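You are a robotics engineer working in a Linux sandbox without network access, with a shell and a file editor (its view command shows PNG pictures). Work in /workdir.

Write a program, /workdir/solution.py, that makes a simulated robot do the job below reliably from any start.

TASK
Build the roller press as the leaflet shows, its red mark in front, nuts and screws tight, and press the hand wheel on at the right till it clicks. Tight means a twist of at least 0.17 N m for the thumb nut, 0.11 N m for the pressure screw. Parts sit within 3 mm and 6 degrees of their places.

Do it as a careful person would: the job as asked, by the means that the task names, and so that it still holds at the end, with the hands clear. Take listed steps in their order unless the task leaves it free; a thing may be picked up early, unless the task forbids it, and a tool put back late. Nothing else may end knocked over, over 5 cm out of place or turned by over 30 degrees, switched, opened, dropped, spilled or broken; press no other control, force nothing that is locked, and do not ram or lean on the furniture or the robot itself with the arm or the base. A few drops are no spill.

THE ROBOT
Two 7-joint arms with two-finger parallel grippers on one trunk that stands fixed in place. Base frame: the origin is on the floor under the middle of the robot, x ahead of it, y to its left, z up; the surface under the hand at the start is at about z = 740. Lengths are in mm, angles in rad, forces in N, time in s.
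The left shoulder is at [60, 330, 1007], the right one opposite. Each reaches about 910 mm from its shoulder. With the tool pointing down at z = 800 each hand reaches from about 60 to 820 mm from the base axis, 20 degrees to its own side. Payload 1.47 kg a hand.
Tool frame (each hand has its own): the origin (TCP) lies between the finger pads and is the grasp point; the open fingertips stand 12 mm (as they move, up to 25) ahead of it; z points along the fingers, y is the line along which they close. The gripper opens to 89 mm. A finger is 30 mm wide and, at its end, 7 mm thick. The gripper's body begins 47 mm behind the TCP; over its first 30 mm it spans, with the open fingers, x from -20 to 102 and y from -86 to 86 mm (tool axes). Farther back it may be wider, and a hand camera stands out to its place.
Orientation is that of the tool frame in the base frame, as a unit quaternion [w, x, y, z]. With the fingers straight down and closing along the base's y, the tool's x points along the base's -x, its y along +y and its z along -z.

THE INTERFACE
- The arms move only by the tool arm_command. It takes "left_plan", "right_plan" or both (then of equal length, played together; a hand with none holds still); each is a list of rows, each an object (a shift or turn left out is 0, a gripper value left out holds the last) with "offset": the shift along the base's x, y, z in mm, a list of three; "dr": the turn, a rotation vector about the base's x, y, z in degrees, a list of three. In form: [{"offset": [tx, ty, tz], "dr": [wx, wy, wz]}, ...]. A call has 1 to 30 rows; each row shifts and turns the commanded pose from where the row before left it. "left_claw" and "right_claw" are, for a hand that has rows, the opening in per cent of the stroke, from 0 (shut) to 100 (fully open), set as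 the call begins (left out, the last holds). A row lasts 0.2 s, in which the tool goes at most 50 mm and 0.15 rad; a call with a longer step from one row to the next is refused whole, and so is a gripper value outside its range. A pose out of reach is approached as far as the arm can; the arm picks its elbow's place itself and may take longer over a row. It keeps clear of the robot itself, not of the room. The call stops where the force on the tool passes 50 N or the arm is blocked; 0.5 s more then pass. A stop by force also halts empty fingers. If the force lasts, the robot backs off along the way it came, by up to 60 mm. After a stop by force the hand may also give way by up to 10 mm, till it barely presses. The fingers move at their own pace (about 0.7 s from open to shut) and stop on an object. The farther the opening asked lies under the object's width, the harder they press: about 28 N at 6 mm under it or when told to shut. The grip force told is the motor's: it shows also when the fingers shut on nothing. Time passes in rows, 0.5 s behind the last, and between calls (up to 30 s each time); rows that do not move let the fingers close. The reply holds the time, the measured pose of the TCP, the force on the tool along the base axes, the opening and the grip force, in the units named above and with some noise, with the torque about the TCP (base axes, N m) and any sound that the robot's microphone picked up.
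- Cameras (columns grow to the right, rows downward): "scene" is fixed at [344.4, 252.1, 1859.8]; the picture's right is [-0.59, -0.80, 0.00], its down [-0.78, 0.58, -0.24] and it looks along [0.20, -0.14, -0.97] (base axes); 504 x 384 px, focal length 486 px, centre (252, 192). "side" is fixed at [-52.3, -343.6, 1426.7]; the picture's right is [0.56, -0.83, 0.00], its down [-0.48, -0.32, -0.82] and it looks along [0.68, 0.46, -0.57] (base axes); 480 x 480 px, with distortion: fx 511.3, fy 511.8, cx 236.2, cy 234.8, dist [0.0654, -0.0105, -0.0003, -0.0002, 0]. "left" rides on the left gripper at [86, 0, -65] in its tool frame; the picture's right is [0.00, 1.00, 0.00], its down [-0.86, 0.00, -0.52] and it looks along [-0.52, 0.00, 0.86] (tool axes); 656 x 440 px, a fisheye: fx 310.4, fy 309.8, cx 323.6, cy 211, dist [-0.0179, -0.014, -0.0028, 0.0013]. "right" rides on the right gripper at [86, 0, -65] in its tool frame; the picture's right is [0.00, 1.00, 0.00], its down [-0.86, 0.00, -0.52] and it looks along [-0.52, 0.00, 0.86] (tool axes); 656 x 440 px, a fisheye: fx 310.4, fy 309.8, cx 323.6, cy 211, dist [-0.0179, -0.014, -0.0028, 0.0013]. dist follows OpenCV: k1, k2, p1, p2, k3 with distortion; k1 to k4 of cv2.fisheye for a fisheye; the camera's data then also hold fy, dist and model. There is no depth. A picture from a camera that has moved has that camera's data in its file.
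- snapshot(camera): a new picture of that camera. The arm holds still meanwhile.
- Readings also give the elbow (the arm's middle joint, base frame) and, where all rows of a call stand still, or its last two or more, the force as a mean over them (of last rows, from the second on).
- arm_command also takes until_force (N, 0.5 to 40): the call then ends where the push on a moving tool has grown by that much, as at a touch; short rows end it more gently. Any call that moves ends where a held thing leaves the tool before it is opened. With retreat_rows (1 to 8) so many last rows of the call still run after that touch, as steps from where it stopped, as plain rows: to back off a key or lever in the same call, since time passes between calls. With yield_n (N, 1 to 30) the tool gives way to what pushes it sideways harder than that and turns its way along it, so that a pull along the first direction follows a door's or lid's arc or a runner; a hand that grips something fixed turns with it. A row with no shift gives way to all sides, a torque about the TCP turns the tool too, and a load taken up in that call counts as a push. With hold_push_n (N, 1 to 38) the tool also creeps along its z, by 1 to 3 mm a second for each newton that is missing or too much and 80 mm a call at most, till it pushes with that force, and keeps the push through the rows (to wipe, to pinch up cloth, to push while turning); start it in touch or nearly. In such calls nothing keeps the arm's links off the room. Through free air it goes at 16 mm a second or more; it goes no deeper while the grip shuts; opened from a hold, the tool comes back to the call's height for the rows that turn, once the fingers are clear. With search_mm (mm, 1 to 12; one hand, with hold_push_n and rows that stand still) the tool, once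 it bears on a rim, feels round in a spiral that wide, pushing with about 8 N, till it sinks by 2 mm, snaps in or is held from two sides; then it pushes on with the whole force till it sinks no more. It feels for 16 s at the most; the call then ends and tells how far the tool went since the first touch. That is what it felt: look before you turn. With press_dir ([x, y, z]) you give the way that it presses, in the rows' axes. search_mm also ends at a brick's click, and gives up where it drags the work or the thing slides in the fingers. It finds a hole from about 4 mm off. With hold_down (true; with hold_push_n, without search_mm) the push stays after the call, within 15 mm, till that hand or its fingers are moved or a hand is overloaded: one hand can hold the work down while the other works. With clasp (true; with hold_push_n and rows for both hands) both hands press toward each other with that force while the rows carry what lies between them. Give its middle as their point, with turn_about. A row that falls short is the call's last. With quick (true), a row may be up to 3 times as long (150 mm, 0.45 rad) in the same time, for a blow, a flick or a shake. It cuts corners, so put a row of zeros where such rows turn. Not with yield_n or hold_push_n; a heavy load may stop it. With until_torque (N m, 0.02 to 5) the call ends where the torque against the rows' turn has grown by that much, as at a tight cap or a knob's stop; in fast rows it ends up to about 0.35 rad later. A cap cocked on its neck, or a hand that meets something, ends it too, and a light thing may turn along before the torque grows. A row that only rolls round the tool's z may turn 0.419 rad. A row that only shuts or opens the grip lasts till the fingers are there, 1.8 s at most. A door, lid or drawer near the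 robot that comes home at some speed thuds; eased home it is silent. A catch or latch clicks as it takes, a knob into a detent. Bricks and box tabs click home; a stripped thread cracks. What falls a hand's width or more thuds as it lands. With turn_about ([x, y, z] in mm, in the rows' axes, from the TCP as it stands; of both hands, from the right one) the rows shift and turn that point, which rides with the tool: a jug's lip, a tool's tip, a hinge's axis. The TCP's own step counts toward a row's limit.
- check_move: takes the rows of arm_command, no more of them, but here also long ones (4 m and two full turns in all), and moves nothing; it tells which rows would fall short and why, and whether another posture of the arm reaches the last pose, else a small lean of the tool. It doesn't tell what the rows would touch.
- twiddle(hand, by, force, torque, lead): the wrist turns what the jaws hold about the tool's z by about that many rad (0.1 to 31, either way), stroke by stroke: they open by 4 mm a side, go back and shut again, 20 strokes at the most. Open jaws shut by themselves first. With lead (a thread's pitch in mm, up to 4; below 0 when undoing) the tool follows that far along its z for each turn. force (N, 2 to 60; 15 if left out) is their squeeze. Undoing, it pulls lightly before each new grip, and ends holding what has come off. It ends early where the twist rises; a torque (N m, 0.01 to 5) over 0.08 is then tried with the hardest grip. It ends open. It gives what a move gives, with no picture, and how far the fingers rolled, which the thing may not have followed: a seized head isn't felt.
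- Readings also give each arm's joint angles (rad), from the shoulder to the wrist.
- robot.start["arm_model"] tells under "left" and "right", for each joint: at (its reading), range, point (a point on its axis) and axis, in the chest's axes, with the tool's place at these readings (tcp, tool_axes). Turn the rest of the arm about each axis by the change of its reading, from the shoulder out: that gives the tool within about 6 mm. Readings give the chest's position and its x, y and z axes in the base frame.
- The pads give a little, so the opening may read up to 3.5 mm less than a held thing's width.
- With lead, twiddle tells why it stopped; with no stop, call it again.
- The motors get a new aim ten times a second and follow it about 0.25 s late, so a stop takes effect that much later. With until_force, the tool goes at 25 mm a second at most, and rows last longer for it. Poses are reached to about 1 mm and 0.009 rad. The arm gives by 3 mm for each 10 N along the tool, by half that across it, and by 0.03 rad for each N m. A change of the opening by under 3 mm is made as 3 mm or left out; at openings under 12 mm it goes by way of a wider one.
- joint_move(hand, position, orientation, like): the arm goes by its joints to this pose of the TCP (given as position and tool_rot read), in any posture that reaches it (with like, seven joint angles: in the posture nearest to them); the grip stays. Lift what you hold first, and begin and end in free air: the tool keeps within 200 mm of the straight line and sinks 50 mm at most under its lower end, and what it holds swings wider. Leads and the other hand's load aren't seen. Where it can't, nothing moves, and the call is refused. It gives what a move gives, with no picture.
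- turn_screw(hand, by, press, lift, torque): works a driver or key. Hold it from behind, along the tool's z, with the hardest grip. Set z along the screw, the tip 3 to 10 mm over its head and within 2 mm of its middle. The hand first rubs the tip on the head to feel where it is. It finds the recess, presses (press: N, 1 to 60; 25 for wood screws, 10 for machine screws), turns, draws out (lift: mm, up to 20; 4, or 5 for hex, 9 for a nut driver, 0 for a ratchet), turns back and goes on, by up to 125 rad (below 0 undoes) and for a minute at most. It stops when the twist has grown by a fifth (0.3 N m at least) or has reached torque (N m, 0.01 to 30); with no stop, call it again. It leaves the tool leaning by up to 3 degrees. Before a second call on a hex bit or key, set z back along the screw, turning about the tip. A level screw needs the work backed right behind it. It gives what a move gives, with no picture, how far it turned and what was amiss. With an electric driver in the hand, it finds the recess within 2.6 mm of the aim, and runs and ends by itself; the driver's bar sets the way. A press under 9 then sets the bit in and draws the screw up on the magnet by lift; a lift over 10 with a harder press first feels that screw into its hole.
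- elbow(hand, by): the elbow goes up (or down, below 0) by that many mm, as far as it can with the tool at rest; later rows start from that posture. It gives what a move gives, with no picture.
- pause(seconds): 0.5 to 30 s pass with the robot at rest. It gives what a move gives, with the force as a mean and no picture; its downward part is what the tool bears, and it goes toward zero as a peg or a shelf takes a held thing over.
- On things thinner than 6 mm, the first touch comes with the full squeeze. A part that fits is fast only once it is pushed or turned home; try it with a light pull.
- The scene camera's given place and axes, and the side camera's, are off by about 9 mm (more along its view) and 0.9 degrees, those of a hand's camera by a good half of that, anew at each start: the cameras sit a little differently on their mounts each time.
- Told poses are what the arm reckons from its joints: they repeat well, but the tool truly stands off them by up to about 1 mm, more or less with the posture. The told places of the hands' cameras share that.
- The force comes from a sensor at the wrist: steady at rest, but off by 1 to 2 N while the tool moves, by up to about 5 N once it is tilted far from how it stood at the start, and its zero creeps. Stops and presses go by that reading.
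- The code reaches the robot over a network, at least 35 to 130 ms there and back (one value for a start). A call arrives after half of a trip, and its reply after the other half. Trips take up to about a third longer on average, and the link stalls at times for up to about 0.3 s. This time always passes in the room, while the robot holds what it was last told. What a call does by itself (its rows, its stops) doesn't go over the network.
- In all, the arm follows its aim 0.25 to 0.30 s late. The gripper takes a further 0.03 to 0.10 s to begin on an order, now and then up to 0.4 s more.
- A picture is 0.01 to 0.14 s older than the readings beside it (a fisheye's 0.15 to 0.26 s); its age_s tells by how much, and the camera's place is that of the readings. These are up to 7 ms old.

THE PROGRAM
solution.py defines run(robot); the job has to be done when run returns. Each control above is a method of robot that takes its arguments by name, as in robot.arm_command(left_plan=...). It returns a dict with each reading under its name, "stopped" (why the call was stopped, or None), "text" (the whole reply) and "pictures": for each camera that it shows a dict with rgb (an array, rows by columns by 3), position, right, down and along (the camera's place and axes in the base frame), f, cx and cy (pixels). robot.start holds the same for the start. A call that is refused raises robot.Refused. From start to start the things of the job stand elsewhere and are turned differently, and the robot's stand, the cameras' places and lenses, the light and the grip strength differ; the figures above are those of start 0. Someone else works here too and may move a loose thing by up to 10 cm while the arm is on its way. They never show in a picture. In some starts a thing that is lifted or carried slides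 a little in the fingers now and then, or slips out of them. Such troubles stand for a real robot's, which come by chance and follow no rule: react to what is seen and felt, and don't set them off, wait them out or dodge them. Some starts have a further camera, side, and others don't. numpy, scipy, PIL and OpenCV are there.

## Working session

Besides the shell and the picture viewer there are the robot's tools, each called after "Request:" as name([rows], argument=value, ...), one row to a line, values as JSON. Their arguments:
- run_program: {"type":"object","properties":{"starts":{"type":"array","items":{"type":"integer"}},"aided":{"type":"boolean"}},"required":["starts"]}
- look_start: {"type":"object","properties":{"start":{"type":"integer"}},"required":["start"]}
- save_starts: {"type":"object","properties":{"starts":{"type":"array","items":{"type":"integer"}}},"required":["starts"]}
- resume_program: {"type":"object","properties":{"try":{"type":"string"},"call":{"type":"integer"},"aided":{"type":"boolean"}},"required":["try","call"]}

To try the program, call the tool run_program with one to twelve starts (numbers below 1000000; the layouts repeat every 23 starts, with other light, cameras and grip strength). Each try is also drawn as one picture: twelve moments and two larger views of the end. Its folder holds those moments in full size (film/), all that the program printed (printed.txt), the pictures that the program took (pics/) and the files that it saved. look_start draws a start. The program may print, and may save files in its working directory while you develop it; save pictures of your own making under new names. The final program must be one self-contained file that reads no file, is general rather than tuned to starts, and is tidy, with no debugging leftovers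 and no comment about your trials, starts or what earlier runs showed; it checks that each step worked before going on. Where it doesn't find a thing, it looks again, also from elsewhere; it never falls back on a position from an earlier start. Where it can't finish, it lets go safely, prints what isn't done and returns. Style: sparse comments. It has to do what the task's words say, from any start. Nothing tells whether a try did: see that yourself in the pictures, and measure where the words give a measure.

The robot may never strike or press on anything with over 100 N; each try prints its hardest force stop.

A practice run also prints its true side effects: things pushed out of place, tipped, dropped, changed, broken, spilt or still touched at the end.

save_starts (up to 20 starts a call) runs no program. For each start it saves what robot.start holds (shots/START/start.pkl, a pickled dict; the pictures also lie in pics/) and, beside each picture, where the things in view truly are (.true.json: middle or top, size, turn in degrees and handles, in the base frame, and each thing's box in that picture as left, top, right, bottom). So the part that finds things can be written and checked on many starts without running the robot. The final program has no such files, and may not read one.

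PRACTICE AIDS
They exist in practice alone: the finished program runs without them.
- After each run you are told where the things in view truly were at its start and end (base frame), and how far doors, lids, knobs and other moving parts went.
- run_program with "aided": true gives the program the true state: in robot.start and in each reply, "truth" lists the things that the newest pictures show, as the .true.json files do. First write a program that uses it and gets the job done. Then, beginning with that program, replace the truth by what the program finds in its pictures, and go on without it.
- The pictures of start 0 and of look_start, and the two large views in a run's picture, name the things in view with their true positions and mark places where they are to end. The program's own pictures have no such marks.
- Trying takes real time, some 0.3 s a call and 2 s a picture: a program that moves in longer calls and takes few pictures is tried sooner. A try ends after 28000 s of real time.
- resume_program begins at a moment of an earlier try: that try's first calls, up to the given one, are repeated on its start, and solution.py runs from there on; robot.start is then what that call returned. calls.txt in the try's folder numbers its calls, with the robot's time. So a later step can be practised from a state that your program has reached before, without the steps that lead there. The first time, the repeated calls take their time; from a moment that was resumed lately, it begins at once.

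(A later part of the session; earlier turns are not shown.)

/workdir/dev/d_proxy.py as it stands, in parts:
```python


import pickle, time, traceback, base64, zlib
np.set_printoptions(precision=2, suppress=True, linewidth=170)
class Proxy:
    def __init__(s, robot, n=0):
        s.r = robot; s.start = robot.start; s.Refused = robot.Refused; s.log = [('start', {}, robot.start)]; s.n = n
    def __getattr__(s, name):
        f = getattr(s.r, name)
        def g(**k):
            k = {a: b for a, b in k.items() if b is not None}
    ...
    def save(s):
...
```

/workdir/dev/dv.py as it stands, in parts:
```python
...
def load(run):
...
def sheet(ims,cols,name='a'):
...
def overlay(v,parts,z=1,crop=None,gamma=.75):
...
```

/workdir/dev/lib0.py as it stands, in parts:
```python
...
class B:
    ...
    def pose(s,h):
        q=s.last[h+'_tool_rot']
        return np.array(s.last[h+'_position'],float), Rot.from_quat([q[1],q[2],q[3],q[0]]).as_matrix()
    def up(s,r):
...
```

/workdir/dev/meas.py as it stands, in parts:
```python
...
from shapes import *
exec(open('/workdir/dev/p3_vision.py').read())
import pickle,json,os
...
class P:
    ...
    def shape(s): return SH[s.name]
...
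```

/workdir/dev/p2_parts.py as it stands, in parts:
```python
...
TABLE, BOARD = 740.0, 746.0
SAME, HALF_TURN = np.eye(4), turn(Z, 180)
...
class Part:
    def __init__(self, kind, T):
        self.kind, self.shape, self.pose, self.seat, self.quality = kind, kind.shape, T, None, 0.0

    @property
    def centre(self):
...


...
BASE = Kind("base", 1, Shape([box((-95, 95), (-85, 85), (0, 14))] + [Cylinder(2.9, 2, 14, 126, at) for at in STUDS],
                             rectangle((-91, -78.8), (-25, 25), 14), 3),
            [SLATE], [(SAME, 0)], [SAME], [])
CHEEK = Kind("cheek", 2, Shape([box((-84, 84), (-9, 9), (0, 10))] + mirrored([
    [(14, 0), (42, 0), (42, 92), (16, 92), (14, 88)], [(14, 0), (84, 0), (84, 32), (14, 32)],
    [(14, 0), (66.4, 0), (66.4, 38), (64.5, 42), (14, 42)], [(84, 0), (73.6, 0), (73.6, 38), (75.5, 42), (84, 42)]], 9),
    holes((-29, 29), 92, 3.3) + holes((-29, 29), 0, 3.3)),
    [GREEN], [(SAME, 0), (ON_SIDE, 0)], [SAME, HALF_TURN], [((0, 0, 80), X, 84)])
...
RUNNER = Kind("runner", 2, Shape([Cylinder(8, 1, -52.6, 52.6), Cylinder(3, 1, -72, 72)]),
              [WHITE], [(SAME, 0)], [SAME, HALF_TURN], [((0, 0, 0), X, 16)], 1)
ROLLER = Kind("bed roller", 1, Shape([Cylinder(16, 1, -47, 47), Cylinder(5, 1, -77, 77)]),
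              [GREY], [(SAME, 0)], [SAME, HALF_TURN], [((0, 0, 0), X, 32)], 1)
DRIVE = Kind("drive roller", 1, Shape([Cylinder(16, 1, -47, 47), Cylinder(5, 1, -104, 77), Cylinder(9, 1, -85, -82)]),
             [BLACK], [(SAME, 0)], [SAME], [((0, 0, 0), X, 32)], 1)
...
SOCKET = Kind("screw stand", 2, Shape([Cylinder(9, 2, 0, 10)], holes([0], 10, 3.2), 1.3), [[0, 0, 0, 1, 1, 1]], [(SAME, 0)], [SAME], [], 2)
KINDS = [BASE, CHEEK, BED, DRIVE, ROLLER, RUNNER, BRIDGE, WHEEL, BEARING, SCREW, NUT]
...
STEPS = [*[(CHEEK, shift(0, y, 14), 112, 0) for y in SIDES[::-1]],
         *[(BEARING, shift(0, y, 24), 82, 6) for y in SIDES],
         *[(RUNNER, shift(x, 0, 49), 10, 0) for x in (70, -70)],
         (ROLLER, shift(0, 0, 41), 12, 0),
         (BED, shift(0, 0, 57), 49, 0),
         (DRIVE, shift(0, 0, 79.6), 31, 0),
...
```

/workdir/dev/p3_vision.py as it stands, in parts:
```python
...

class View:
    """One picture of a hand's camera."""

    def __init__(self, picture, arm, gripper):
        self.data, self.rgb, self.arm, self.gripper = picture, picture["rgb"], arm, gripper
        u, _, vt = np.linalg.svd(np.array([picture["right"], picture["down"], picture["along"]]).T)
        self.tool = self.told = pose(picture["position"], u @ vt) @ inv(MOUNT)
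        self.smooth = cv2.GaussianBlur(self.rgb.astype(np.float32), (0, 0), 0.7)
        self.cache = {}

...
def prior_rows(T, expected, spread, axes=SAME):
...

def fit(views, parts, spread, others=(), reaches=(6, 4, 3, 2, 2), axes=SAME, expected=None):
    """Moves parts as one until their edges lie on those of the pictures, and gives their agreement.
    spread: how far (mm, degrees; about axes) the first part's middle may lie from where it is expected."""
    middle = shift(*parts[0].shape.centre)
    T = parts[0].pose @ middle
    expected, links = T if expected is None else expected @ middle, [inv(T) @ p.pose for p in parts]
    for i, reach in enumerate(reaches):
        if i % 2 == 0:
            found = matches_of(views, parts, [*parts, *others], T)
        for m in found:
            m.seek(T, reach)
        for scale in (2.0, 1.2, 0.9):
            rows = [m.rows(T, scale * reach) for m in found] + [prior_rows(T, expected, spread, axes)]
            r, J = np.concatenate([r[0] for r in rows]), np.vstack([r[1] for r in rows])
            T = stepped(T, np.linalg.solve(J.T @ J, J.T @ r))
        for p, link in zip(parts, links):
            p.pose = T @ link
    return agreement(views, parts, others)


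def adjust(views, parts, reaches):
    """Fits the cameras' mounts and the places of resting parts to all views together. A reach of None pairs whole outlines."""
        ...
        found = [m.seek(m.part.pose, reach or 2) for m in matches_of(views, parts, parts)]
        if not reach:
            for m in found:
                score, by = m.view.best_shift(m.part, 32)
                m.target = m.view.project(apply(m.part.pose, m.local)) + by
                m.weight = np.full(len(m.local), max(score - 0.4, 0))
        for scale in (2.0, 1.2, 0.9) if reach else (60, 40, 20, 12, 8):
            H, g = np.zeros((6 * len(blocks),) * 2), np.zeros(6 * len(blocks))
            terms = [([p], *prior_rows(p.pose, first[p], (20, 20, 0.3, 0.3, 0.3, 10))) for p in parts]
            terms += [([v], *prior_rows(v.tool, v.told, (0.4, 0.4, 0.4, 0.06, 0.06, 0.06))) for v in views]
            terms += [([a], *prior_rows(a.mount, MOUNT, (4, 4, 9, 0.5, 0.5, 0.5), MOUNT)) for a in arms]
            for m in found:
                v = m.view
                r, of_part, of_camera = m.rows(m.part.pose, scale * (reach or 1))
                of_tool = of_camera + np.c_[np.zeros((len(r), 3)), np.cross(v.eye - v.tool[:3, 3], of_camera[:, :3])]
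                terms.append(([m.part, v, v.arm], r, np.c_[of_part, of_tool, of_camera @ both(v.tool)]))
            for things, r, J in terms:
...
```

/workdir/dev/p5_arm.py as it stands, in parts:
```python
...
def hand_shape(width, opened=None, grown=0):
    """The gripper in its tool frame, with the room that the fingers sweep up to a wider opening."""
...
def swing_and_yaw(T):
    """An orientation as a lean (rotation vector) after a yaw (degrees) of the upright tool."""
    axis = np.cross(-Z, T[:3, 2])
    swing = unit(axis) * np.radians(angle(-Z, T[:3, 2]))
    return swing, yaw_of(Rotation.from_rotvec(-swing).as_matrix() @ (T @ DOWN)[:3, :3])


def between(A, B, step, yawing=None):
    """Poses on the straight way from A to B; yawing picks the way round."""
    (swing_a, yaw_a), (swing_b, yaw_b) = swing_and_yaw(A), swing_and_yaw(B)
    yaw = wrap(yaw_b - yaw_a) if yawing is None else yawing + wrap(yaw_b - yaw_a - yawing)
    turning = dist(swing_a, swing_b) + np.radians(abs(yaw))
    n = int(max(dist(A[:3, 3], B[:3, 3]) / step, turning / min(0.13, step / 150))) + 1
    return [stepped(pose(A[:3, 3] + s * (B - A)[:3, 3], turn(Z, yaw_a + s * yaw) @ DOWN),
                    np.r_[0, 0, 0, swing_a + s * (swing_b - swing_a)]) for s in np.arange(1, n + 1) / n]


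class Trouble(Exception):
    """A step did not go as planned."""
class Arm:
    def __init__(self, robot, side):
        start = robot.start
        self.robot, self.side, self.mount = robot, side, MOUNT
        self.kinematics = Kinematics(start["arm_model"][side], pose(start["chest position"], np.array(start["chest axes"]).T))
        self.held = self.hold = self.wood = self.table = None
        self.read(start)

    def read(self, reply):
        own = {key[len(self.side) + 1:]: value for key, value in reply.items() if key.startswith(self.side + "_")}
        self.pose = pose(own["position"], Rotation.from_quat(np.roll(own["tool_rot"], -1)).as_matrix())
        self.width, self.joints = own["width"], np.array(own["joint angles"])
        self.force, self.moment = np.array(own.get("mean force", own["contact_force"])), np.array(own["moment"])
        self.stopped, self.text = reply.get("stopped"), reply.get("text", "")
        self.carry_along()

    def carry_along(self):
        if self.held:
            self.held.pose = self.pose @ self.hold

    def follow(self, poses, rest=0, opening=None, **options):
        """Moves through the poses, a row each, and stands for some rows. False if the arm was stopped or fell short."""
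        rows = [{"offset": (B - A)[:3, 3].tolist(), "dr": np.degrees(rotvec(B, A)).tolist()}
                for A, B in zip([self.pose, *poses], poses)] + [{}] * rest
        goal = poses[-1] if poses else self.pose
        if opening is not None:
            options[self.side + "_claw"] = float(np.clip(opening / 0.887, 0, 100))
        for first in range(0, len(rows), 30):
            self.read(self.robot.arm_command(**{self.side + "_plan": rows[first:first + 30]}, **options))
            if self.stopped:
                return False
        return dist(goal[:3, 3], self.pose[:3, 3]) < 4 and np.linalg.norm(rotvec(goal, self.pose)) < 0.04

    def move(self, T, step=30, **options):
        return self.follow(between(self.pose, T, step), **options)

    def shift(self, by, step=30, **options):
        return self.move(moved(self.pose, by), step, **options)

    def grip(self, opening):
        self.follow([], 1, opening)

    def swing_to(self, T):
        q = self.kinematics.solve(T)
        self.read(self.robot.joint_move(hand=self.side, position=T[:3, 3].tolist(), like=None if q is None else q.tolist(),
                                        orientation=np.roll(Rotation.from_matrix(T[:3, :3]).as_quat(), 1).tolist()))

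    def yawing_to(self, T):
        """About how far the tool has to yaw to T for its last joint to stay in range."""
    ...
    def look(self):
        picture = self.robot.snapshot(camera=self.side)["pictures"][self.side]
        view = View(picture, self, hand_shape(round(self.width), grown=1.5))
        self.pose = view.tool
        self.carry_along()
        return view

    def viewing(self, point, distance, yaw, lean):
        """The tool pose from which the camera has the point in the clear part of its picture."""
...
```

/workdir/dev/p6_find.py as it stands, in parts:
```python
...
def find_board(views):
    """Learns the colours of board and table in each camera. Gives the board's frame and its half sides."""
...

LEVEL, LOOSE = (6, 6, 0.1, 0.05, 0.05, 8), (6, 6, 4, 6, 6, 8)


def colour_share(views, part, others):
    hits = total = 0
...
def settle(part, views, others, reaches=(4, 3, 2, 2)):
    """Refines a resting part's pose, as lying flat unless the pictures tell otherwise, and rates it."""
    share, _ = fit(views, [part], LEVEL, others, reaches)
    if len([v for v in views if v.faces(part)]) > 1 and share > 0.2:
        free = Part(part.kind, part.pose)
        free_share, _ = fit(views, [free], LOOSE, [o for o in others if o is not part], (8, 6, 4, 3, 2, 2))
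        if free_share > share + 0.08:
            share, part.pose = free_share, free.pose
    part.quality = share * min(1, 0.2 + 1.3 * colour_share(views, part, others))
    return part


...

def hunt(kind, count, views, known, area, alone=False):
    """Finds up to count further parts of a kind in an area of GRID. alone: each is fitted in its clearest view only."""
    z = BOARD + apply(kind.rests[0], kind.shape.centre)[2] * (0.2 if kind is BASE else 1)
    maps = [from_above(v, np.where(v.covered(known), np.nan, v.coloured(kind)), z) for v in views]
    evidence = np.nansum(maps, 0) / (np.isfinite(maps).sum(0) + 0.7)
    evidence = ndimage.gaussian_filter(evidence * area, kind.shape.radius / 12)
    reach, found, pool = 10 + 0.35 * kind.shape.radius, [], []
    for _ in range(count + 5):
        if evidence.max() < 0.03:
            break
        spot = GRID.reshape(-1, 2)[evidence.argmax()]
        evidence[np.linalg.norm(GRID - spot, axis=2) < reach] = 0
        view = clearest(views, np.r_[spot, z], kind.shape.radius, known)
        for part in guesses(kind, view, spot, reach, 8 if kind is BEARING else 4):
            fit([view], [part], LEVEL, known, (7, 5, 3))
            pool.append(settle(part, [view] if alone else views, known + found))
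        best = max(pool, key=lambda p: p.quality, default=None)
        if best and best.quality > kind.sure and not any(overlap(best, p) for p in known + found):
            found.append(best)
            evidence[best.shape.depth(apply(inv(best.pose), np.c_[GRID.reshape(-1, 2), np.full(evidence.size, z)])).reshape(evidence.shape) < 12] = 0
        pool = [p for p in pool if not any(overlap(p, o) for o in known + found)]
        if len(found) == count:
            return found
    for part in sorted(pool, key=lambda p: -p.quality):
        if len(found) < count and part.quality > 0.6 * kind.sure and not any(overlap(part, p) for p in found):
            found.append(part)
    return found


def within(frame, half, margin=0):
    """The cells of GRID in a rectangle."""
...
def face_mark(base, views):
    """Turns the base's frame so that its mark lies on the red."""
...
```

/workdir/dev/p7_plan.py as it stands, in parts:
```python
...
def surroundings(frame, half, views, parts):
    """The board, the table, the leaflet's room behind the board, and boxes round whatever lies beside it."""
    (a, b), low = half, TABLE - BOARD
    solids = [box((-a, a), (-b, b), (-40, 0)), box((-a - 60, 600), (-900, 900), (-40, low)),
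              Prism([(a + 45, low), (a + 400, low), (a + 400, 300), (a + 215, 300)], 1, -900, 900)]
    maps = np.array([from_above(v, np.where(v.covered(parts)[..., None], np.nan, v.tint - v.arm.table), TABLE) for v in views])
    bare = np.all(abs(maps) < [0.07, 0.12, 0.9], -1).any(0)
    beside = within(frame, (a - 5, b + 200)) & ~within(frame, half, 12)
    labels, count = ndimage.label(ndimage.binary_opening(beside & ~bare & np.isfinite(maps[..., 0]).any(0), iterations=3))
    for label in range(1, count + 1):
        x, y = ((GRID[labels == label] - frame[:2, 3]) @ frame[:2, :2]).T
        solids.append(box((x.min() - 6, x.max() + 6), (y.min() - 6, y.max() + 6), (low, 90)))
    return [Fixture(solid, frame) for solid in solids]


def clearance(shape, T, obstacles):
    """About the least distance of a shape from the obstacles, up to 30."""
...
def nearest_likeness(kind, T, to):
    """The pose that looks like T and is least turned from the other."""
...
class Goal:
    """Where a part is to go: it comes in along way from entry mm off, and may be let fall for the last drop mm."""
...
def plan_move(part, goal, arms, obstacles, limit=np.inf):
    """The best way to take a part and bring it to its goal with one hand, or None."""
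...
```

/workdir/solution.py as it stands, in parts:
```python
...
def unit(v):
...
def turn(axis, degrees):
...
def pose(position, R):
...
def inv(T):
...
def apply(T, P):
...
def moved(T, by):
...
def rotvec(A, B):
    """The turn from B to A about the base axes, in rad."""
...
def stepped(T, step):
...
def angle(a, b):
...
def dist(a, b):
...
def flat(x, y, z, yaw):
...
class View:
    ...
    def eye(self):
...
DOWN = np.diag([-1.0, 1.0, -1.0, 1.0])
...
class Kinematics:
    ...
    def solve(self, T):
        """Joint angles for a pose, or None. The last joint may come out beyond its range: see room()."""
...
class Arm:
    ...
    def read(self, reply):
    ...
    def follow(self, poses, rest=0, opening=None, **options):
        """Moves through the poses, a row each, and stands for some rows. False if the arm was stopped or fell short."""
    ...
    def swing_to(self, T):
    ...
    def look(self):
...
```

```bash
cd /workdir/dev && sed -i 's/bare = np.all(abs(maps) < \[0.07, 0.12, 0.9\], -1)/bare = np.all(abs(maps) < [0.14, 0.25, 0.8], -1)/' p7_plan.py && cat > d_fine.py <<'E'
def run(robot):
    R = Proxy(robot)
    try:
        a = Arm(R, 'left')
        a.swing_to(flat(600, 100, 930, 90) @ DOWN); a.follow([], 2)
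        for i in range(14):
            p = a.pose.copy(); v = a.look()
            print(i, p[:3, 3], v.tool[:3, 3], np.degrees(rotvec(v.tool, flat(600, 100, 930, 90) @ DOWN)), a.joints)
            a.read(R.arm_command(left_plan=[{'offset': [0, .25, 0] if i < 8 else [.25, 0, 0]}, {}, {}]))
    finally:
        R.save()
E
cat p[1-7]_*.py d_proxy.py d_fine.py > ../solution.py
```

```text
(no output)
```

Request:
run_program(starts=[12])

```text
start 12: the program ran to its end; ended at 21 s after 30 calls; force stops 0; side effects: none; picture: runs/011_start12/film.png
truly, at the start (base frame, mm): press base middle [624.0, 127.0, 809.0], turned 4.0 degrees; bed roller middle [667.0, -75.0, 762.0], turned -180.0 degrees; drive roller middle [732.0, -88.0, 762.0], turned -180.0 degrees; side cheek middle [660.0, 265.0, 792.0], turned -90.0 degrees; thin runner middle [608.0, -75.0, 754.0], turned -180.0 degrees; brass bearing middle [492.0, 310.0, 758.0], turned -67.0 degrees; brass bearing middle [493.0, 406.0, 758.0], turned -90.0 degrees; red bridge middle [600.0, -210.0, 757.0], turned -90.0 degrees; side cheek middle [660.0, 327.0, 792.0], turned -90.0 degrees; thin runner middle [558.0, -75.0, 754.0], turned -180.0 degrees; brass bearing middle [739.0, 366.0, 758.0], turned 79.0 degrees; brass bearing middle [493.0, 474.0, 758.0], turned -90.0 degrees; red bridge middle [600.0, -265.0, 757.0], turned -90.0 degrees; sliding bed middle [641.0, 504.0, 763.0], turned 94.0 degrees; thumb nut middle [490.0, 5.0, 753.0], turned -90.0 degrees; thumb nut middle [490.0, -48.0, 753.0], turned -90.0 degrees
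truly, at the end (base frame, mm): press base middle [624.0, 127.0, 809.0], turned 4.0 degrees; bed roller middle [667.0, -75.0, 762.0], turned -180.0 degrees; drive roller middle [732.0, -88.0, 762.0], turned -180.0 degrees; side cheek middle [660.0, 265.0, 792.0], turned -90.0 degrees; thin runner middle [608.0, -75.0, 754.0], turned -180.0 degrees; brass bearing middle [492.0, 310.0, 758.0], turned -67.0 degrees; brass bearing middle [493.0, 406.0, 758.0], turned -90.0 degrees; red bridge middle [600.0, -210.0, 757.0], turned -90.0 degrees; side cheek middle [660.0, 327.0, 792.0], turned -90.0 degrees; thin runner middle [558.0, -75.0, 754.0], turned -180.0 degrees; brass bearing middle [739.0, 366.0, 758.0], turned 79.0 degrees; brass bearing middle [493.0, 474.0, 758.0], turned -90.0 degrees; red bridge middle [600.0, -265.0, 757.0], turned -90.0 degrees; sliding bed middle [641.0, 504.0, 763.0], turned 94.0 degrees; thumb nut middle [490.0, 5.0, 753.0], turned -90.0 degrees; thumb nut middle [490.0, -48.0, 753.0], turned -90.0 degrees
0 [600.4  99.9 930.5] [600.26  99.76 931.18] [0.05 0.22 0.06] [ 0.42  0.43 -0.02  1.58  0.01  1.14 -1.17]
1 [600.5  99.9 930.5] [600.25  99.76 931.08] [0.05 0.22 0.06] [ 0.42  0.43 -0.02  1.58  0.01  1.14 -1.17]
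2 [600.4  99.9 930.5] [600.25  99.77 931.09] [0.06 0.22 0.06] [ 0.42  0.43 -0.02  1.58  0.01  1.14 -1.17]
3 [600.2 101.1 930.4] [600.26 100.67 930.99] [0.06 0.23 0.05] [ 0.42  0.42 -0.02  1.58  0.01  1.14 -1.18]
4 [600.2 101.  930.4] [600.26 100.68 930.9 ] [0.07 0.23 0.05] [ 0.42  0.42 -0.02  1.58  0.01  1.14 -1.18]
5 [600.2 101.  930.4] [600.26 100.68 931.  ] [0.07 0.23 0.05] [ 0.42  0.42 -0.02  1.58  0.01  1.14 -1.18]
6 [600.2 101.  930.4] [600.26 100.67 930.99] [0.06 0.23 0.05] [ 0.42  0.42 -0.02  1.58  0.01  1.14 -1.18]
7 [600.2 101.1 930.4] [600.25 100.68 930.9 ] [0.07 0.23 0.05] [ 0.42  0.42 -0.02  1.58  0.01  1.14 -1.18]
8 [600.3 101.9 930.4] [600.28 101.56 930.97] [0.05 0.22 0.05] [ 0.41  0.42 -0.02  1.59  0.01  1.13 -1.18]
9 [600.3 101.8 930.4] [600.27 101.56 930.98] [0.05 0.22 0.05] [ 0.41  0.42 -0.02  1.59  0.01  1.13 -1.18]
10 [600.3 101.8 930.4] [600.27 101.56 930.98] [0.05 0.22 0.05] [ 0.41  0.42 -0.02  1.59  0.01  1.13 -1.18]
11 [600.3 101.8 930.4] [600.27 101.56 930.98] [0.05 0.22 0.05] [ 0.41  0.42 -0.02  1.59  0.01  1.13 -1.18]
12 [600.3 101.8 930.4] [600.27 101.56 930.97] [0.05 0.22 0.05] [ 0.41  0.42 -0.02  1.59  0.01  1.13 -1.18]
13 [601.3 101.9 930.2] [601.37 101.57 930.99] [0.06 0.23 0.05] [ 0.41  0.43 -0.02  1.58  0.01  1.14 -1.18]
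```

```bash
cd /workdir/dev && python -c "
from dv import *
L=load('011_start12');I=[cv2.cvtColor(r['pictures']['left']['rgb'],cv2.COLOR_RGB2GRAY).astype('f4') for n,k,r in L if n=='snapshot']
m=np.zeros(I[0].shape,'u1');m[30:250,200:450]=1
for i,im in enumerate(I):
    W=np.eye(2,3,dtype='f4');cv2.findTransformECC(I[0],im,W,cv2.MOTION_TRANSLATION,(3,100,1e-6),m,3);print(i,W[:,2],end='; ')
"
```

```text
0 [0. 0.]; 1 [0.01 0.02]; 2 [0.04 0.01]; 3 [ 0.02 -1.19]; 4 [-0.   -1.17]; 5 [-0.02 -1.18]; 6 [ 0.02 -1.17]; 7 [ 0.02 -1.19]; 8 [-0.06 -2.46]; 9 [-0.   -2.39]; 10 [-0.02 -2.38]; 11 [-0.01 -2.39]; 12 [-0.01 -2.37]; 13 [ 1.15 -2.39]; 
```

```bash
cd /workdir/dev && python - <<'E'
s=open('p5_arm.py').read()
a=s.index("        self.held = self.hold = self.wood");b=s.index("    def swing_to(")
s=s[:a]+'''        self.held = self.hold = self.wood = self.table = None
        self.bias = np.zeros(3)
        self.read(start)

    def read(self, reply, aim=None):
        """Takes in a reply. The joints move in small steps, so the tool may stand a little off its aim."""
        own = {key[len(self.side) + 1:]: value for key, value in reply.items() if key.startswith(self.side + "_")}
        self.pose = pose(own["position"] + self.bias, Rotation.from_quat(np.roll(own["tool_rot"], -1)).as_matrix())
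        self.aim = self.pose if aim is None else stepped(self.pose, np.r_[
            np.clip((aim - self.pose)[:3, 3], -0.7, 0.7), np.clip(rotvec(aim, self.pose), -0.004, 0.004)])
        self.width, self.joints = own["width"], np.array(own["joint angles"])
        self.force, self.moment = np.array(own.get("mean force", own["contact_force"])), np.array(own["moment"])
        self.stopped, self.text = reply.get("stopped"), reply.get("text", "")
        self.carry_along()

    def carry_along(self):
        if self.held:
            self.held.pose = self.pose @ self.hold

    def follow(self, poses, rest=0, opening=None, **options):
        """Moves through the poses, a row each, and stands for some rows. False if the arm was stopped or fell short."""
        rows = [{"offset": (B - A)[:3, 3].tolist(), "dr": np.degrees(rotvec(B, A)).tolist()}
                for A, B in zip([self.aim, *poses], poses)] + [{}] * rest
        goal = poses[-1] if poses else self.aim
        if opening is not None:
            options[self.side + "_claw"] = float(np.clip(opening / 0.887, 0, 100))
        for first in range(0, len(rows), 30):
            self.read(self.robot.arm_command(**{self.side + "_plan": rows[first:first + 30]}, **options), goal)
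            if self.stopped:
                self.aim = self.pose
                return False
        return dist(goal[:3, 3], self.pose[:3, 3]) < 4 and np.linalg.norm(rotvec(goal, self.pose)) < 0.04

    def move(self, T, step=30, **options):
        return self.follow(between(self.aim, T, step), **options)

    def shift(self, by, step=30, **options):
        return self.move(moved(self.aim, by), step, **options)

    def grip(self, opening):
        self.follow([], 1, opening)

    def press(self, way, force, rows=2, **options):
        self.follow([], rows, hold_push_n=force, press_dir=list(way), **options)
        self.aim = self.pose

    def twiddle(self, by, **options):
        self.read(self.robot.twiddle(hand=self.side, by=by, **options))

'''+s[b:]
s=s.replace('''        self.pose = view.tool
        self.carry_along()
''','''        change = (view.tool - self.pose)[:3, 3]
        self.bias, self.aim, self.pose = self.bias + change, moved(self.aim, change), view.tool
        self.carry_along()
''')
s=s.replace("turning / min(0.13, step / 150)","turning / np.clip(step / 200, 0.03, 0.13)")
open('p5_arm.py','w').write(s)
s=open('p3_vision.py').read()
s=s.replace("*prior_rows(p.pose, first[p], (20, 20, 0.3, 0.3, 0.3, 10))) for p in parts]","*prior_rows(p.pose, first[p], (20, 20, 0.2, 0.2, 0.2, 10) if p.level else LOOSE)) for p in parts]")
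s=s.replace('''class View:''','''LEVEL, LOOSE = (6, 6, 0.1, 0.05, 0.05, 8), (6, 6, 4, 6, 6, 8)


class View:''',1).replace("axes=SAME, expected=None):\n    \"\"\"Moves","axes=SAME, expected=None):\n    \"\"\"Moves").replace(".T)\n\n\nLEVEL",".T)\nLEVEL")
open('p3_vision.py','w').write(s)
s=open('p2_parts.py').read()
s=s.replace("        self.kind, self.shape, self.pose, self.seat, self.quality = kind, kind.shape, T, None, 0.0\n","        self.kind, self.shape, self.pose = kind, kind.shape, T\n        self.seat, self.quality, self.level = None, 0.0, True\n")
open('p2_parts.py','w').write(s)
s=open('p6_find.py').read()
s=s.replace("\n\nLEVEL, LOOSE = (6, 6, 0.1, 0.05, 0.05, 8), (6, 6, 4, 6, 6, 8)\n","")
s=s.replace("share, part.pose = free_share, free.pose","share, part.pose, part.level = free_share, free.pose, False")
s=s.replace("    part.quality = share *","    part.quality = share *")
s=s.replace('''def hunt(''','''def levelled(part):
    """The part laid flat on the board, or on rails, in the way that is nearest to how it lies."""
    rest = min(part.kind.rests, key=lambda R: angle(nearest_up(part, R), Z) + abs(BOARD + apply(R, part.shape.centre)[2] - part.centre[2]))
    up = nearest_up(part, rest)
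    R = turn(np.cross(up, Z), angle(up, Z)) @ part.pose
    return pose([*part.centre[:2], BOARD + apply(rest, part.shape.centre)[2]], R) @ shift(*-part.shape.centre)


def nearest_up(part, rest):
    """Where the direction points now that is up when the part lies in that way."""
    kind = part.kind
    if kind.round_axis is None:
        return max(((part.pose @ twin)[:3, :3] @ rest[2, :3] for twin in kind.twins), key=lambda up: up[2])
    axis, rise = part.pose[:3, kind.round_axis], rest[2, kind.round_axis]
    across = unit(Z - axis * axis[2]) * np.sqrt(max(1 - rise ** 2, 0))
    return max((across + rise * (part.pose @ twin)[:3, kind.round_axis] for twin in kind.twins), key=lambda up: up[2])


def hunt(''')
open('p6_find.py','w').write(s)
E
cat > p8_job.py <<'E'


# ---------------------------------------------------------------- the work

SURVEY = {"left": [((630, 470), 330, 200, 20), ((630, 150), 330, 165, 22), ((600, 130), 290, 50, 5), ((600, 380), 290, 280, 5),
                   ((560, 480), 300, 110, 15)],
          "right": [((630, -250), 320, 170, 20), ((630, -40), 320, 200, 22), ((600, -130), 280, 310, 5), ((600, -200), 280, 80, 5)]}
PARKED = {"left": flat(400, 480, 1020, 200) @ DOWN, "right": flat(400, -480, 1020, 160) @ DOWN}


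def backed(T, by):
    return T @ shift(z=-by)


class Bench:
    """The two arms, and what is known of the things before them."""

    def __init__(self, robot):
        self.arms = [Arm(robot, side) for side in ("left", "right")]
        self.parts, self.fixed, self.base, self.busy = [], [], None, None

    def others(self, *parts):
        return [p for p in self.parts if p not in parts]

    def loose(self, kind):
        return [p for p in self.parts if p.kind is kind and p.seat is None]

    def press(self):
        return [self.base] + [p for p in self.parts if p.seat is not None and p is not self.base]

    def room(self, arm, T):
        obstacles = self.others(arm.held) + self.fixed
        gap = clearance(hand_shape(round(arm.width)), T, obstacles)
        return min(gap, clearance(arm.held.shape, T @ arm.hold, obstacles)) if arm.held else gap

    def travel(self, arm, T, opening=None, alone=True):
        """Brings the tool to T: up, across as low as is safe, and down."""
        if alone and self.busy not in (None, arm):
            self.travel(self.busy, PARKED[self.busy.side], alone=False)
        self.busy = arm
        step, yawing, kinematics = 30 if arm.held else 45, arm.yawing_to(T), arm.kinematics

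        def raised(P, z):
            P = moved(P, Z * max(z - P[2, 3], 0))
            for _ in range(25):
                q = kinematics.solve(P)
                if q is not None and q[3] > 0.66:
                    break
                P = moved(P, 6 * unit((kinematics.shoulder - P[:3, 3]) * [1, 1, 0]))
            return P

        for z in np.arange(min(arm.aim[2, 3], T[2, 3]), 1100, 15):
            A, B = raised(arm.aim, z), raised(T, z)
            across = between(A, B, step, yawing)
            if all(self.room(arm, P) > 18 for P in [A, *across]):
                break
        if not arm.follow(between(arm.aim, A, 30) + [A] + across + [B] + between(B, T, 25), 1, opening):
            if arm.stopped:
                raise Trouble(f"the {arm.side} arm was stopped on its way: {arm.stopped}")
            arm.swing_to(B)
            if not arm.move(T, rest=1):
                raise Trouble(f"the {arm.side} arm did not get where it was sent")

    def overview(self):
        views = []
        for arm in self.arms:
            for (x, y), *how in SURVEY[arm.side]:
                self.travel(arm, arm.viewing(np.array([x, y, BOARD]), *how), 89)
                views.append(arm.look())
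        return views

    def survey(self):
        """Looks over the table, learns how the cameras sit, and finds all parts."""
        for arm in self.arms[::-1]:
            arm.swing_to(PARKED[arm.side] if arm.side == "right" else arm.viewing(np.r_[SURVEY["left"][0][0], BOARD], *SURVEY["left"][0][1:]))
        views, large = self.overview(), []
        area = within(*find_board(views), -4)
        for kind in (BASE, CHEEK, DRIVE, ROLLER, RUNNER):
            large += hunt(kind, kind.count, views, large, area, alone=True)
        adjust(views, large, (None, 5, 3, 3, 2))
        self.board, self.half = find_board(views)
        for margin, kind in itertools.product((-4, 40), KINDS):
            self.parts += hunt(kind, kind.count - len(self.loose(kind)), views, self.parts, within(self.board, self.half, margin))
        adjust(views, self.parts, (4, 3, 2, 2))
        for part in self.parts:
            part.pose, part.level = levelled(part), True
            settle(part, views, self.parts)
        self.base = self.loose(BASE)[0]
        face_mark(self.base, views)
        self.fixed = surroundings(self.board, self.half, views, self.parts)

    def find_press(self, view, reaches=(6, 4, 3, 2, 2)):
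        press = self.press()
        return fit([view], press, (3, 3, 0.4, 0.1, 0.1, 2), self.parts, reaches, expected=levelled(self.base))

    def find_held(self, arm, view):
        part = arm.held
        result = fit([view], [part], (0.4, 0.15, 0.2, 0.5, 0.7, 0.5), self.parts, (5, 3, 2, 2), axes=arm.pose)
        arm.hold = inv(arm.pose) @ part.pose
        return result

    def take(self, part, plan):
        arm = plan.arm
        self.travel(arm, moved(backed(part.pose @ plan.take, 25), 15 * Z), plan.opening)
        view = arm.look()
        share, _ = fit([view], [part], (4, 4, 0.3, 0.1, 0.1, 5), self.parts)
        if share < 0.4:
            raise Trouble(f"the {part.kind.name} is not where it was")
        T = part.pose @ plan.take
        arm.move(backed(T, 25))
        if not arm.move(T, 5, until_force=8):
            raise Trouble(f"the fingers met something at the {part.kind.name}")
        arm.grip(max(plan.width - 8, 0))
        if not -4 < arm.width - plan.width < 2:
            raise Trouble(f"the fingers did not close on the {part.kind.name}")
        off = (inv(T) @ arm.pose)[:3, 3] * [1, 0, 1]
        arm.held, arm.hold = part, inv(plan.take @ shift(*off))
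        arm.shift(25 * Z, 8)

    def line_up(self, arm, seat, back):
        """Brings the held part to its seat, shifted by back, by sight."""
        for _ in range(3):
            view = arm.look()
            self.find_held(arm, view)
            self.find_press(view)
            wanted = nearest_likeness(arm.held.kind, moved(self.base.pose @ seat, back), arm.held.pose)
            miss = wanted[:3, 3] - arm.held.pose[:3, 3]
            close = np.linalg.norm(np.cross(miss, unit(back))) < 2.5 and np.linalg.norm(rotvec(wanted, arm.held.pose)) < 0.03
            arm.move(wanted @ inv(arm.hold), 10)
            if close:
                return

    def short_of(self, part, seat, way):
        return float((self.base.pose @ seat @ np.r_[part.shape.centre, 1])[:3] @ way - part.centre @ way)

    def insert(self, plan, seat, goal):
        arm, part, way = plan.arm, plan.arm.held, goal.way
        self.travel(arm, moved(plan.leave, -way * (goal.entry + 12)))
        self.line_up(arm, seat, -way * (goal.entry + 4))
        arm.shift(way * min(11, goal.entry + 4 - plan.drop), 2, until_force=4)
        if arm.stopped:
            arm.press(way, 8, search_mm=3)
        arm.shift(way * (self.short_of(part, seat, way) - plan.drop + 3 * (plan.drop == 0)), 5, until_force=8, yield_n=3)
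        arm.aim = arm.pose
        if self.short_of(part, seat, way) > plan.drop + 2:
            raise Trouble(f"the {part.kind.name} did not go home")
        self.release(arm, plan.width + 7)
        part.seat, part.pose = seat, self.base.pose @ seat
        view = arm.look()
        self.find_press(view)

    def release(self, arm, opening):
        arm.grip(opening)
        arm.held = None
        arm.move(backed(arm.aim, 28), 10, rest=1)

    def choose(self, kind, goal):
        best = None, None
        for part in self.loose(kind):
            plan = plan_move(part, goal, self.arms, self.parts + self.fixed, best[1].cost if best[1] else 14)
            best = (part, plan) if plan else best
        return best

    def step(self, kind, seat, entry, drop):
        goal = Goal(self.base.pose @ seat, entry, drop)
        part, plan = self.choose(kind, goal)
        self.take(part, plan)
        self.insert(plan, seat, goal)
E
sed -i 's/^    z = BOARD + apply(kind.rests\[0\]/    if count < 1:\n        return []\n&/' p6_find.py
cat > d_run.py <<'E'


import io, sys
_KINDS = {k.name: k for k in KINDS + [SOCKET]}
class _P(pickle.Pickler):
    def persistent_id(s, o):
        if isinstance(o, Kind): return ('k', o.name)
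        if isinstance(o, Proxy): return ('r', '')
        if isinstance(o, Shape):
            for k in _KINDS.values():
                if k.shape is o: return ('s', k.name)
        if isinstance(o, type) and globals().get(o.__name__) is o and o.__module__ == Bench.__module__: return ('c', o.__name__)
def dump_state(b):
    for a in b.arms: a.kinematics_ = None
    f = io.BytesIO(); _P(f).dump(b); return f.getvalue()
def load_state(data, R):
    class U(pickle.Unpickler):
        def persistent_load(s, p): return _KINDS[p[1]] if p[0] == 'k' else R if p[0] == 'r' else _KINDS[p[1]].shape if p[0] == 's' else globals()[p[1]]
    return U(io.BytesIO(data)).load()
_fit = fit
FITS = []
def fit(views, parts, spread, others=(), *a, **k):
    before = parts[0].pose; r = _fit(views, parts, spread, others, *a, **k)
    who = sys._getframe(1).f_code.co_name
    if who not in ('hunt', 'settle') and PROXY:
        p = parts[0]; axes = k.get('axes', SAME)[:3, :3]
        PROXY[0].log.append(('fit', dict(who=who, kind=p.kind.name, share=r[0], count=r[1], d=np.r_[(p.centre - apply(before, p.shape.centre)) @ axes, np.degrees(rotvec(p.pose, before)) @ axes],
            mount=views[0].arm.mount, tool=views[0].tool, parts=[(q.kind.name, q.pose) for q in {*parts, *others}], at=p.centre), None))
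    return r
PROXY = []
def mark(b, name):
    R = PROXY[0]; open('state_%d.pkl' % R.n, 'wb').write(dump_state(b)); R.log.append(('mark', dict(name=name, n=R.n), None))
def run(robot):
    R = Proxy(robot, CALL); PROXY[:] = [R]; t = time.time()
    try:
        b = load_state(zlib.decompress(base64.b64decode(STATE)), R) if STATE else Bench(R)
        script(b, R)
    except Exception:
        print(traceback.format_exc()[-900:])
        try: mark(b, 'error')
        except Exception: pass
    finally:
        R.save(); print('real', round(time.time() - t), 'calls', R.n)
E
cat > build.py <<'E'
import sys,glob,zlib,base64
# build.py script.py [run call]
s=''.join(open(f).read() for f in sorted(glob.glob('/workdir/dev/p[1-8]_*.py')))+open('/workdir/dev/d_proxy.py').read()+open('/workdir/dev/d_run.py').read()+open(sys.argv[1]).read()
st,call='',0
if len(sys.argv)>2:
    call=int(sys.argv[3]);f=glob.glob(f'/workdir/runs/{sys.argv[2]}*/state_{call}.pkl')[0];st=base64.b64encode(zlib.compress(open(f,'rb').read())).decode()
open('/workdir/solution.py','w').write(s+f'\nSTATE={st!r}\nCALL={call}\n');compile(s,'s','exec')
E
cat > s1.py <<'E'
def script(b, R):
    if not b.parts: b.survey()
    for i, step in enumerate(STEPS[:13]):
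        if any(p.seat is not None and np.allclose(p.seat, step[1]) for p in b.parts): continue
        mark(b, '%d %s' % (i, step[0].name)); b.step(*step)
    mark(b, 'end')
E
cat > tr.py <<'E'
from dv import *
import re
L=load(sys.argv[1]);lo=int(sys.argv[2]) if len(sys.argv)>2 else 0;hi=int(sys.argv[3]) if len(sys.argv)>3 else 9999
pics=len(sys.argv)>4;n=None;ims=[];KN={k.name:k for k in KINDS+[SOCKET]}
marks=[(i,k['n']) for i,(nm,k,r) in enumerate(L) if nm=='mark']
n=marks[0][1]-sum(nm not in('mark','fit','start') for nm,k,r in L[:marks[0][0]]) if marks else 0
f=lambda a,d=1:' '.join('%.*f'%(d,x) for x in a);last={}
for nm,k,r in L[1:]:
    if nm not in('mark','fit'): n+=1
    if nm=='snapshot': pic=r['pictures'][k['camera']];side=k['camera'];pn=n
    elif isinstance(r,dict): last=r
    if not lo<=n<=hi: continue
    if nm=='mark': print('==',k['name'],'@',k['n'])
    elif nm=='fit':
        print('     %s %s %.2f/%d'%(k['who'],k['kind'],k['share'],k['count']),f(k['d'],2))
        if pics:
            class a: mount=k['mount']
            v=View(pic,a,hand_shape(round(last.get(side+'_width',89)),grown=1.5));v.tool=k['tool']
            im=overlay(v,[Part(KN[a],T) for a,T in k['parts']],float(sys.argv[4]))
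            z=float(sys.argv[4]);im=np.ascontiguousarray(im[int(60*z):int(420*z),int(124*z):int(524*z)]);cv2.putText(im,str(pn),(4,22),0,.8,(0,255,255),2)
            ims=[x for x in ims if x[0]!=pn]+[(pn,im)]
    elif nm!='snapshot' and not pics:
        h=k.get('hand') or ('left' if 'left_plan' in k else 'right')
        o={a.replace(h+'_',''):(round(b,1) if isinstance(b,float) else b) for a,b in k.items() if a not in('left_plan','right_plan','hand','position','orientation','like','press_dir')}
        if isinstance(r,str): print(n,nm,o,r);continue
        if nm=='check_move': continue
        extra=[l for l in r['text'].split('\n') if l and not re.match(r'(time_s|left_|right_|chest|left joints|right joints)',l)]
        print(n,h[0],nm[:5] if nm!='arm_command' else len(k.get(h+'_plan')),' '.join('%s=%s'%(a[:7],b) for a,b in o.items()),'|',f(r[h+'_position']),'w%.1f'%r[h+'_width'],'F',f(r[h+'_contact_force'],0),*[e[:170] for e in extra])
if pics: sheet([x[1] for x in ims],4 if float(sys.argv[4])<1.3 else 3)
E
python build.py s1.py
```

```text
(no output)
```

Request:
run_program(starts=[18])

```text
start 18: the program ran to its end; ended at 144 s after 54 calls; force stops 0; side effects: none; picture: runs/012_start18/film.png
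truly, at the start (base frame, mm): press base middle [605.0, 130.0, 809.0], turned -90.0 degrees; bed roller middle [667.0, -75.0, 762.0], turned -180.0 degrees; drive roller middle [732.0, -88.0, 762.0], turned -180.0 degrees; side cheek middle [660.0, 265.0, 792.0], turned -90.0 degrees; thin runner middle [608.0, -75.0, 754.0], turned -180.0 degrees; brass bearing middle [479.0, 544.0, 758.0], turned -47.0 degrees; brass bearing middle [493.0, 406.0, 758.0], turned -90.0 degrees; red bridge middle [600.0, -210.0, 757.0], turned -90.0 degrees; side cheek middle [660.0, 327.0, 792.0], turned -90.0 degrees; thin runner middle [558.0, -75.0, 754.0], turned -180.0 degrees; brass bearing middle [476.0, 353.0, 758.0], turned -50.0 degrees; brass bearing middle [493.0, 474.0, 758.0], turned -90.0 degrees; red bridge middle [600.0, -265.0, 757.0], turned -90.0 degrees; sliding bed middle [646.0, 493.0, 762.0], turned 163.0 degrees; thumb nut middle [490.0, 5.0, 753.0], turned -90.0 degrees; thumb nut middle [490.0, -48.0, 753.0], turned -90.0 degrees
truly, at the end (base frame, mm): press base middle [602.0, 135.0, 809.0], turned -88.0 degrees; bed roller middle [667.0, -75.0, 762.0], turned -180.0 degrees; drive roller middle [732.0, -88.0, 762.0], turned 180.0 degrees; side cheek middle [600.0, 197.0, 806.0], turned -88.0 degrees; thin runner middle [608.0, -75.0, 754.0], turned -180.0 degrees; brass bearing middle [479.0, 544.0, 758.0], turned -47.0 degrees; brass bearing middle [493.0, 406.0, 758.0], turned -90.0 degrees; red bridge middle [600.0, -210.0, 757.0], turned -90.0 degrees; side cheek middle [604.0, 72.0, 806.0], turned -88.0 degrees; thin runner middle [558.0, -75.0, 754.0], turned -180.0 degrees; brass bearing middle [476.0, 353.0, 758.0], turned -50.0 degrees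; brass bearing middle [493.0, 474.0, 758.0], turned -90.0 degrees; red bridge middle [600.0, -265.0, 757.0], turned -90.0 degrees; sliding bed middle [646.0, 493.0, 762.0], turned 163.0 degrees; thumb nut middle [490.0, 5.0, 753.0], turned -90.0 degrees; thumb nut middle [490.0, -48.0, 753.0], turned -90.0 degrees
Traceback (most recent call last):
  File "solution.py", line 1296, in run
    script(b, R)
    ~~~~~~^^^^^^
  File "solution.py", line 1307, in script
    mark(b, '%d %s' % (i, step[0].name)); b.step(*step)
                                          ~~~~~~^^^^^^^
  File "solution.py", line 1235, in step
    self.take(part, plan)
    ~~~~~~~~~^^^^^^^^^^^^
  File "solution.py", line 1172, in take
    self.travel(arm, moved(backed(part.pose @ plan.take, 25), 15 * Z), plan.opening)
    ~~~~~~~~~~~^^^^^^^^^^^^^^^^^^^^^^^^^^^^^^^^^^^^^^^^^^^^^^^^^^^^^^^^^^^^^^^^^^^^^
  File "solution.py", line 1127, in travel
    raise Trouble(f"the {arm.side} arm was stopped on its way: {arm.stopped}")
<run_path>.Trouble: the left arm was stopped on its way: stopped in row 5 (left hand): the held thing left the tool; the commanded pose is now the measured one

real 152 calls 54
```

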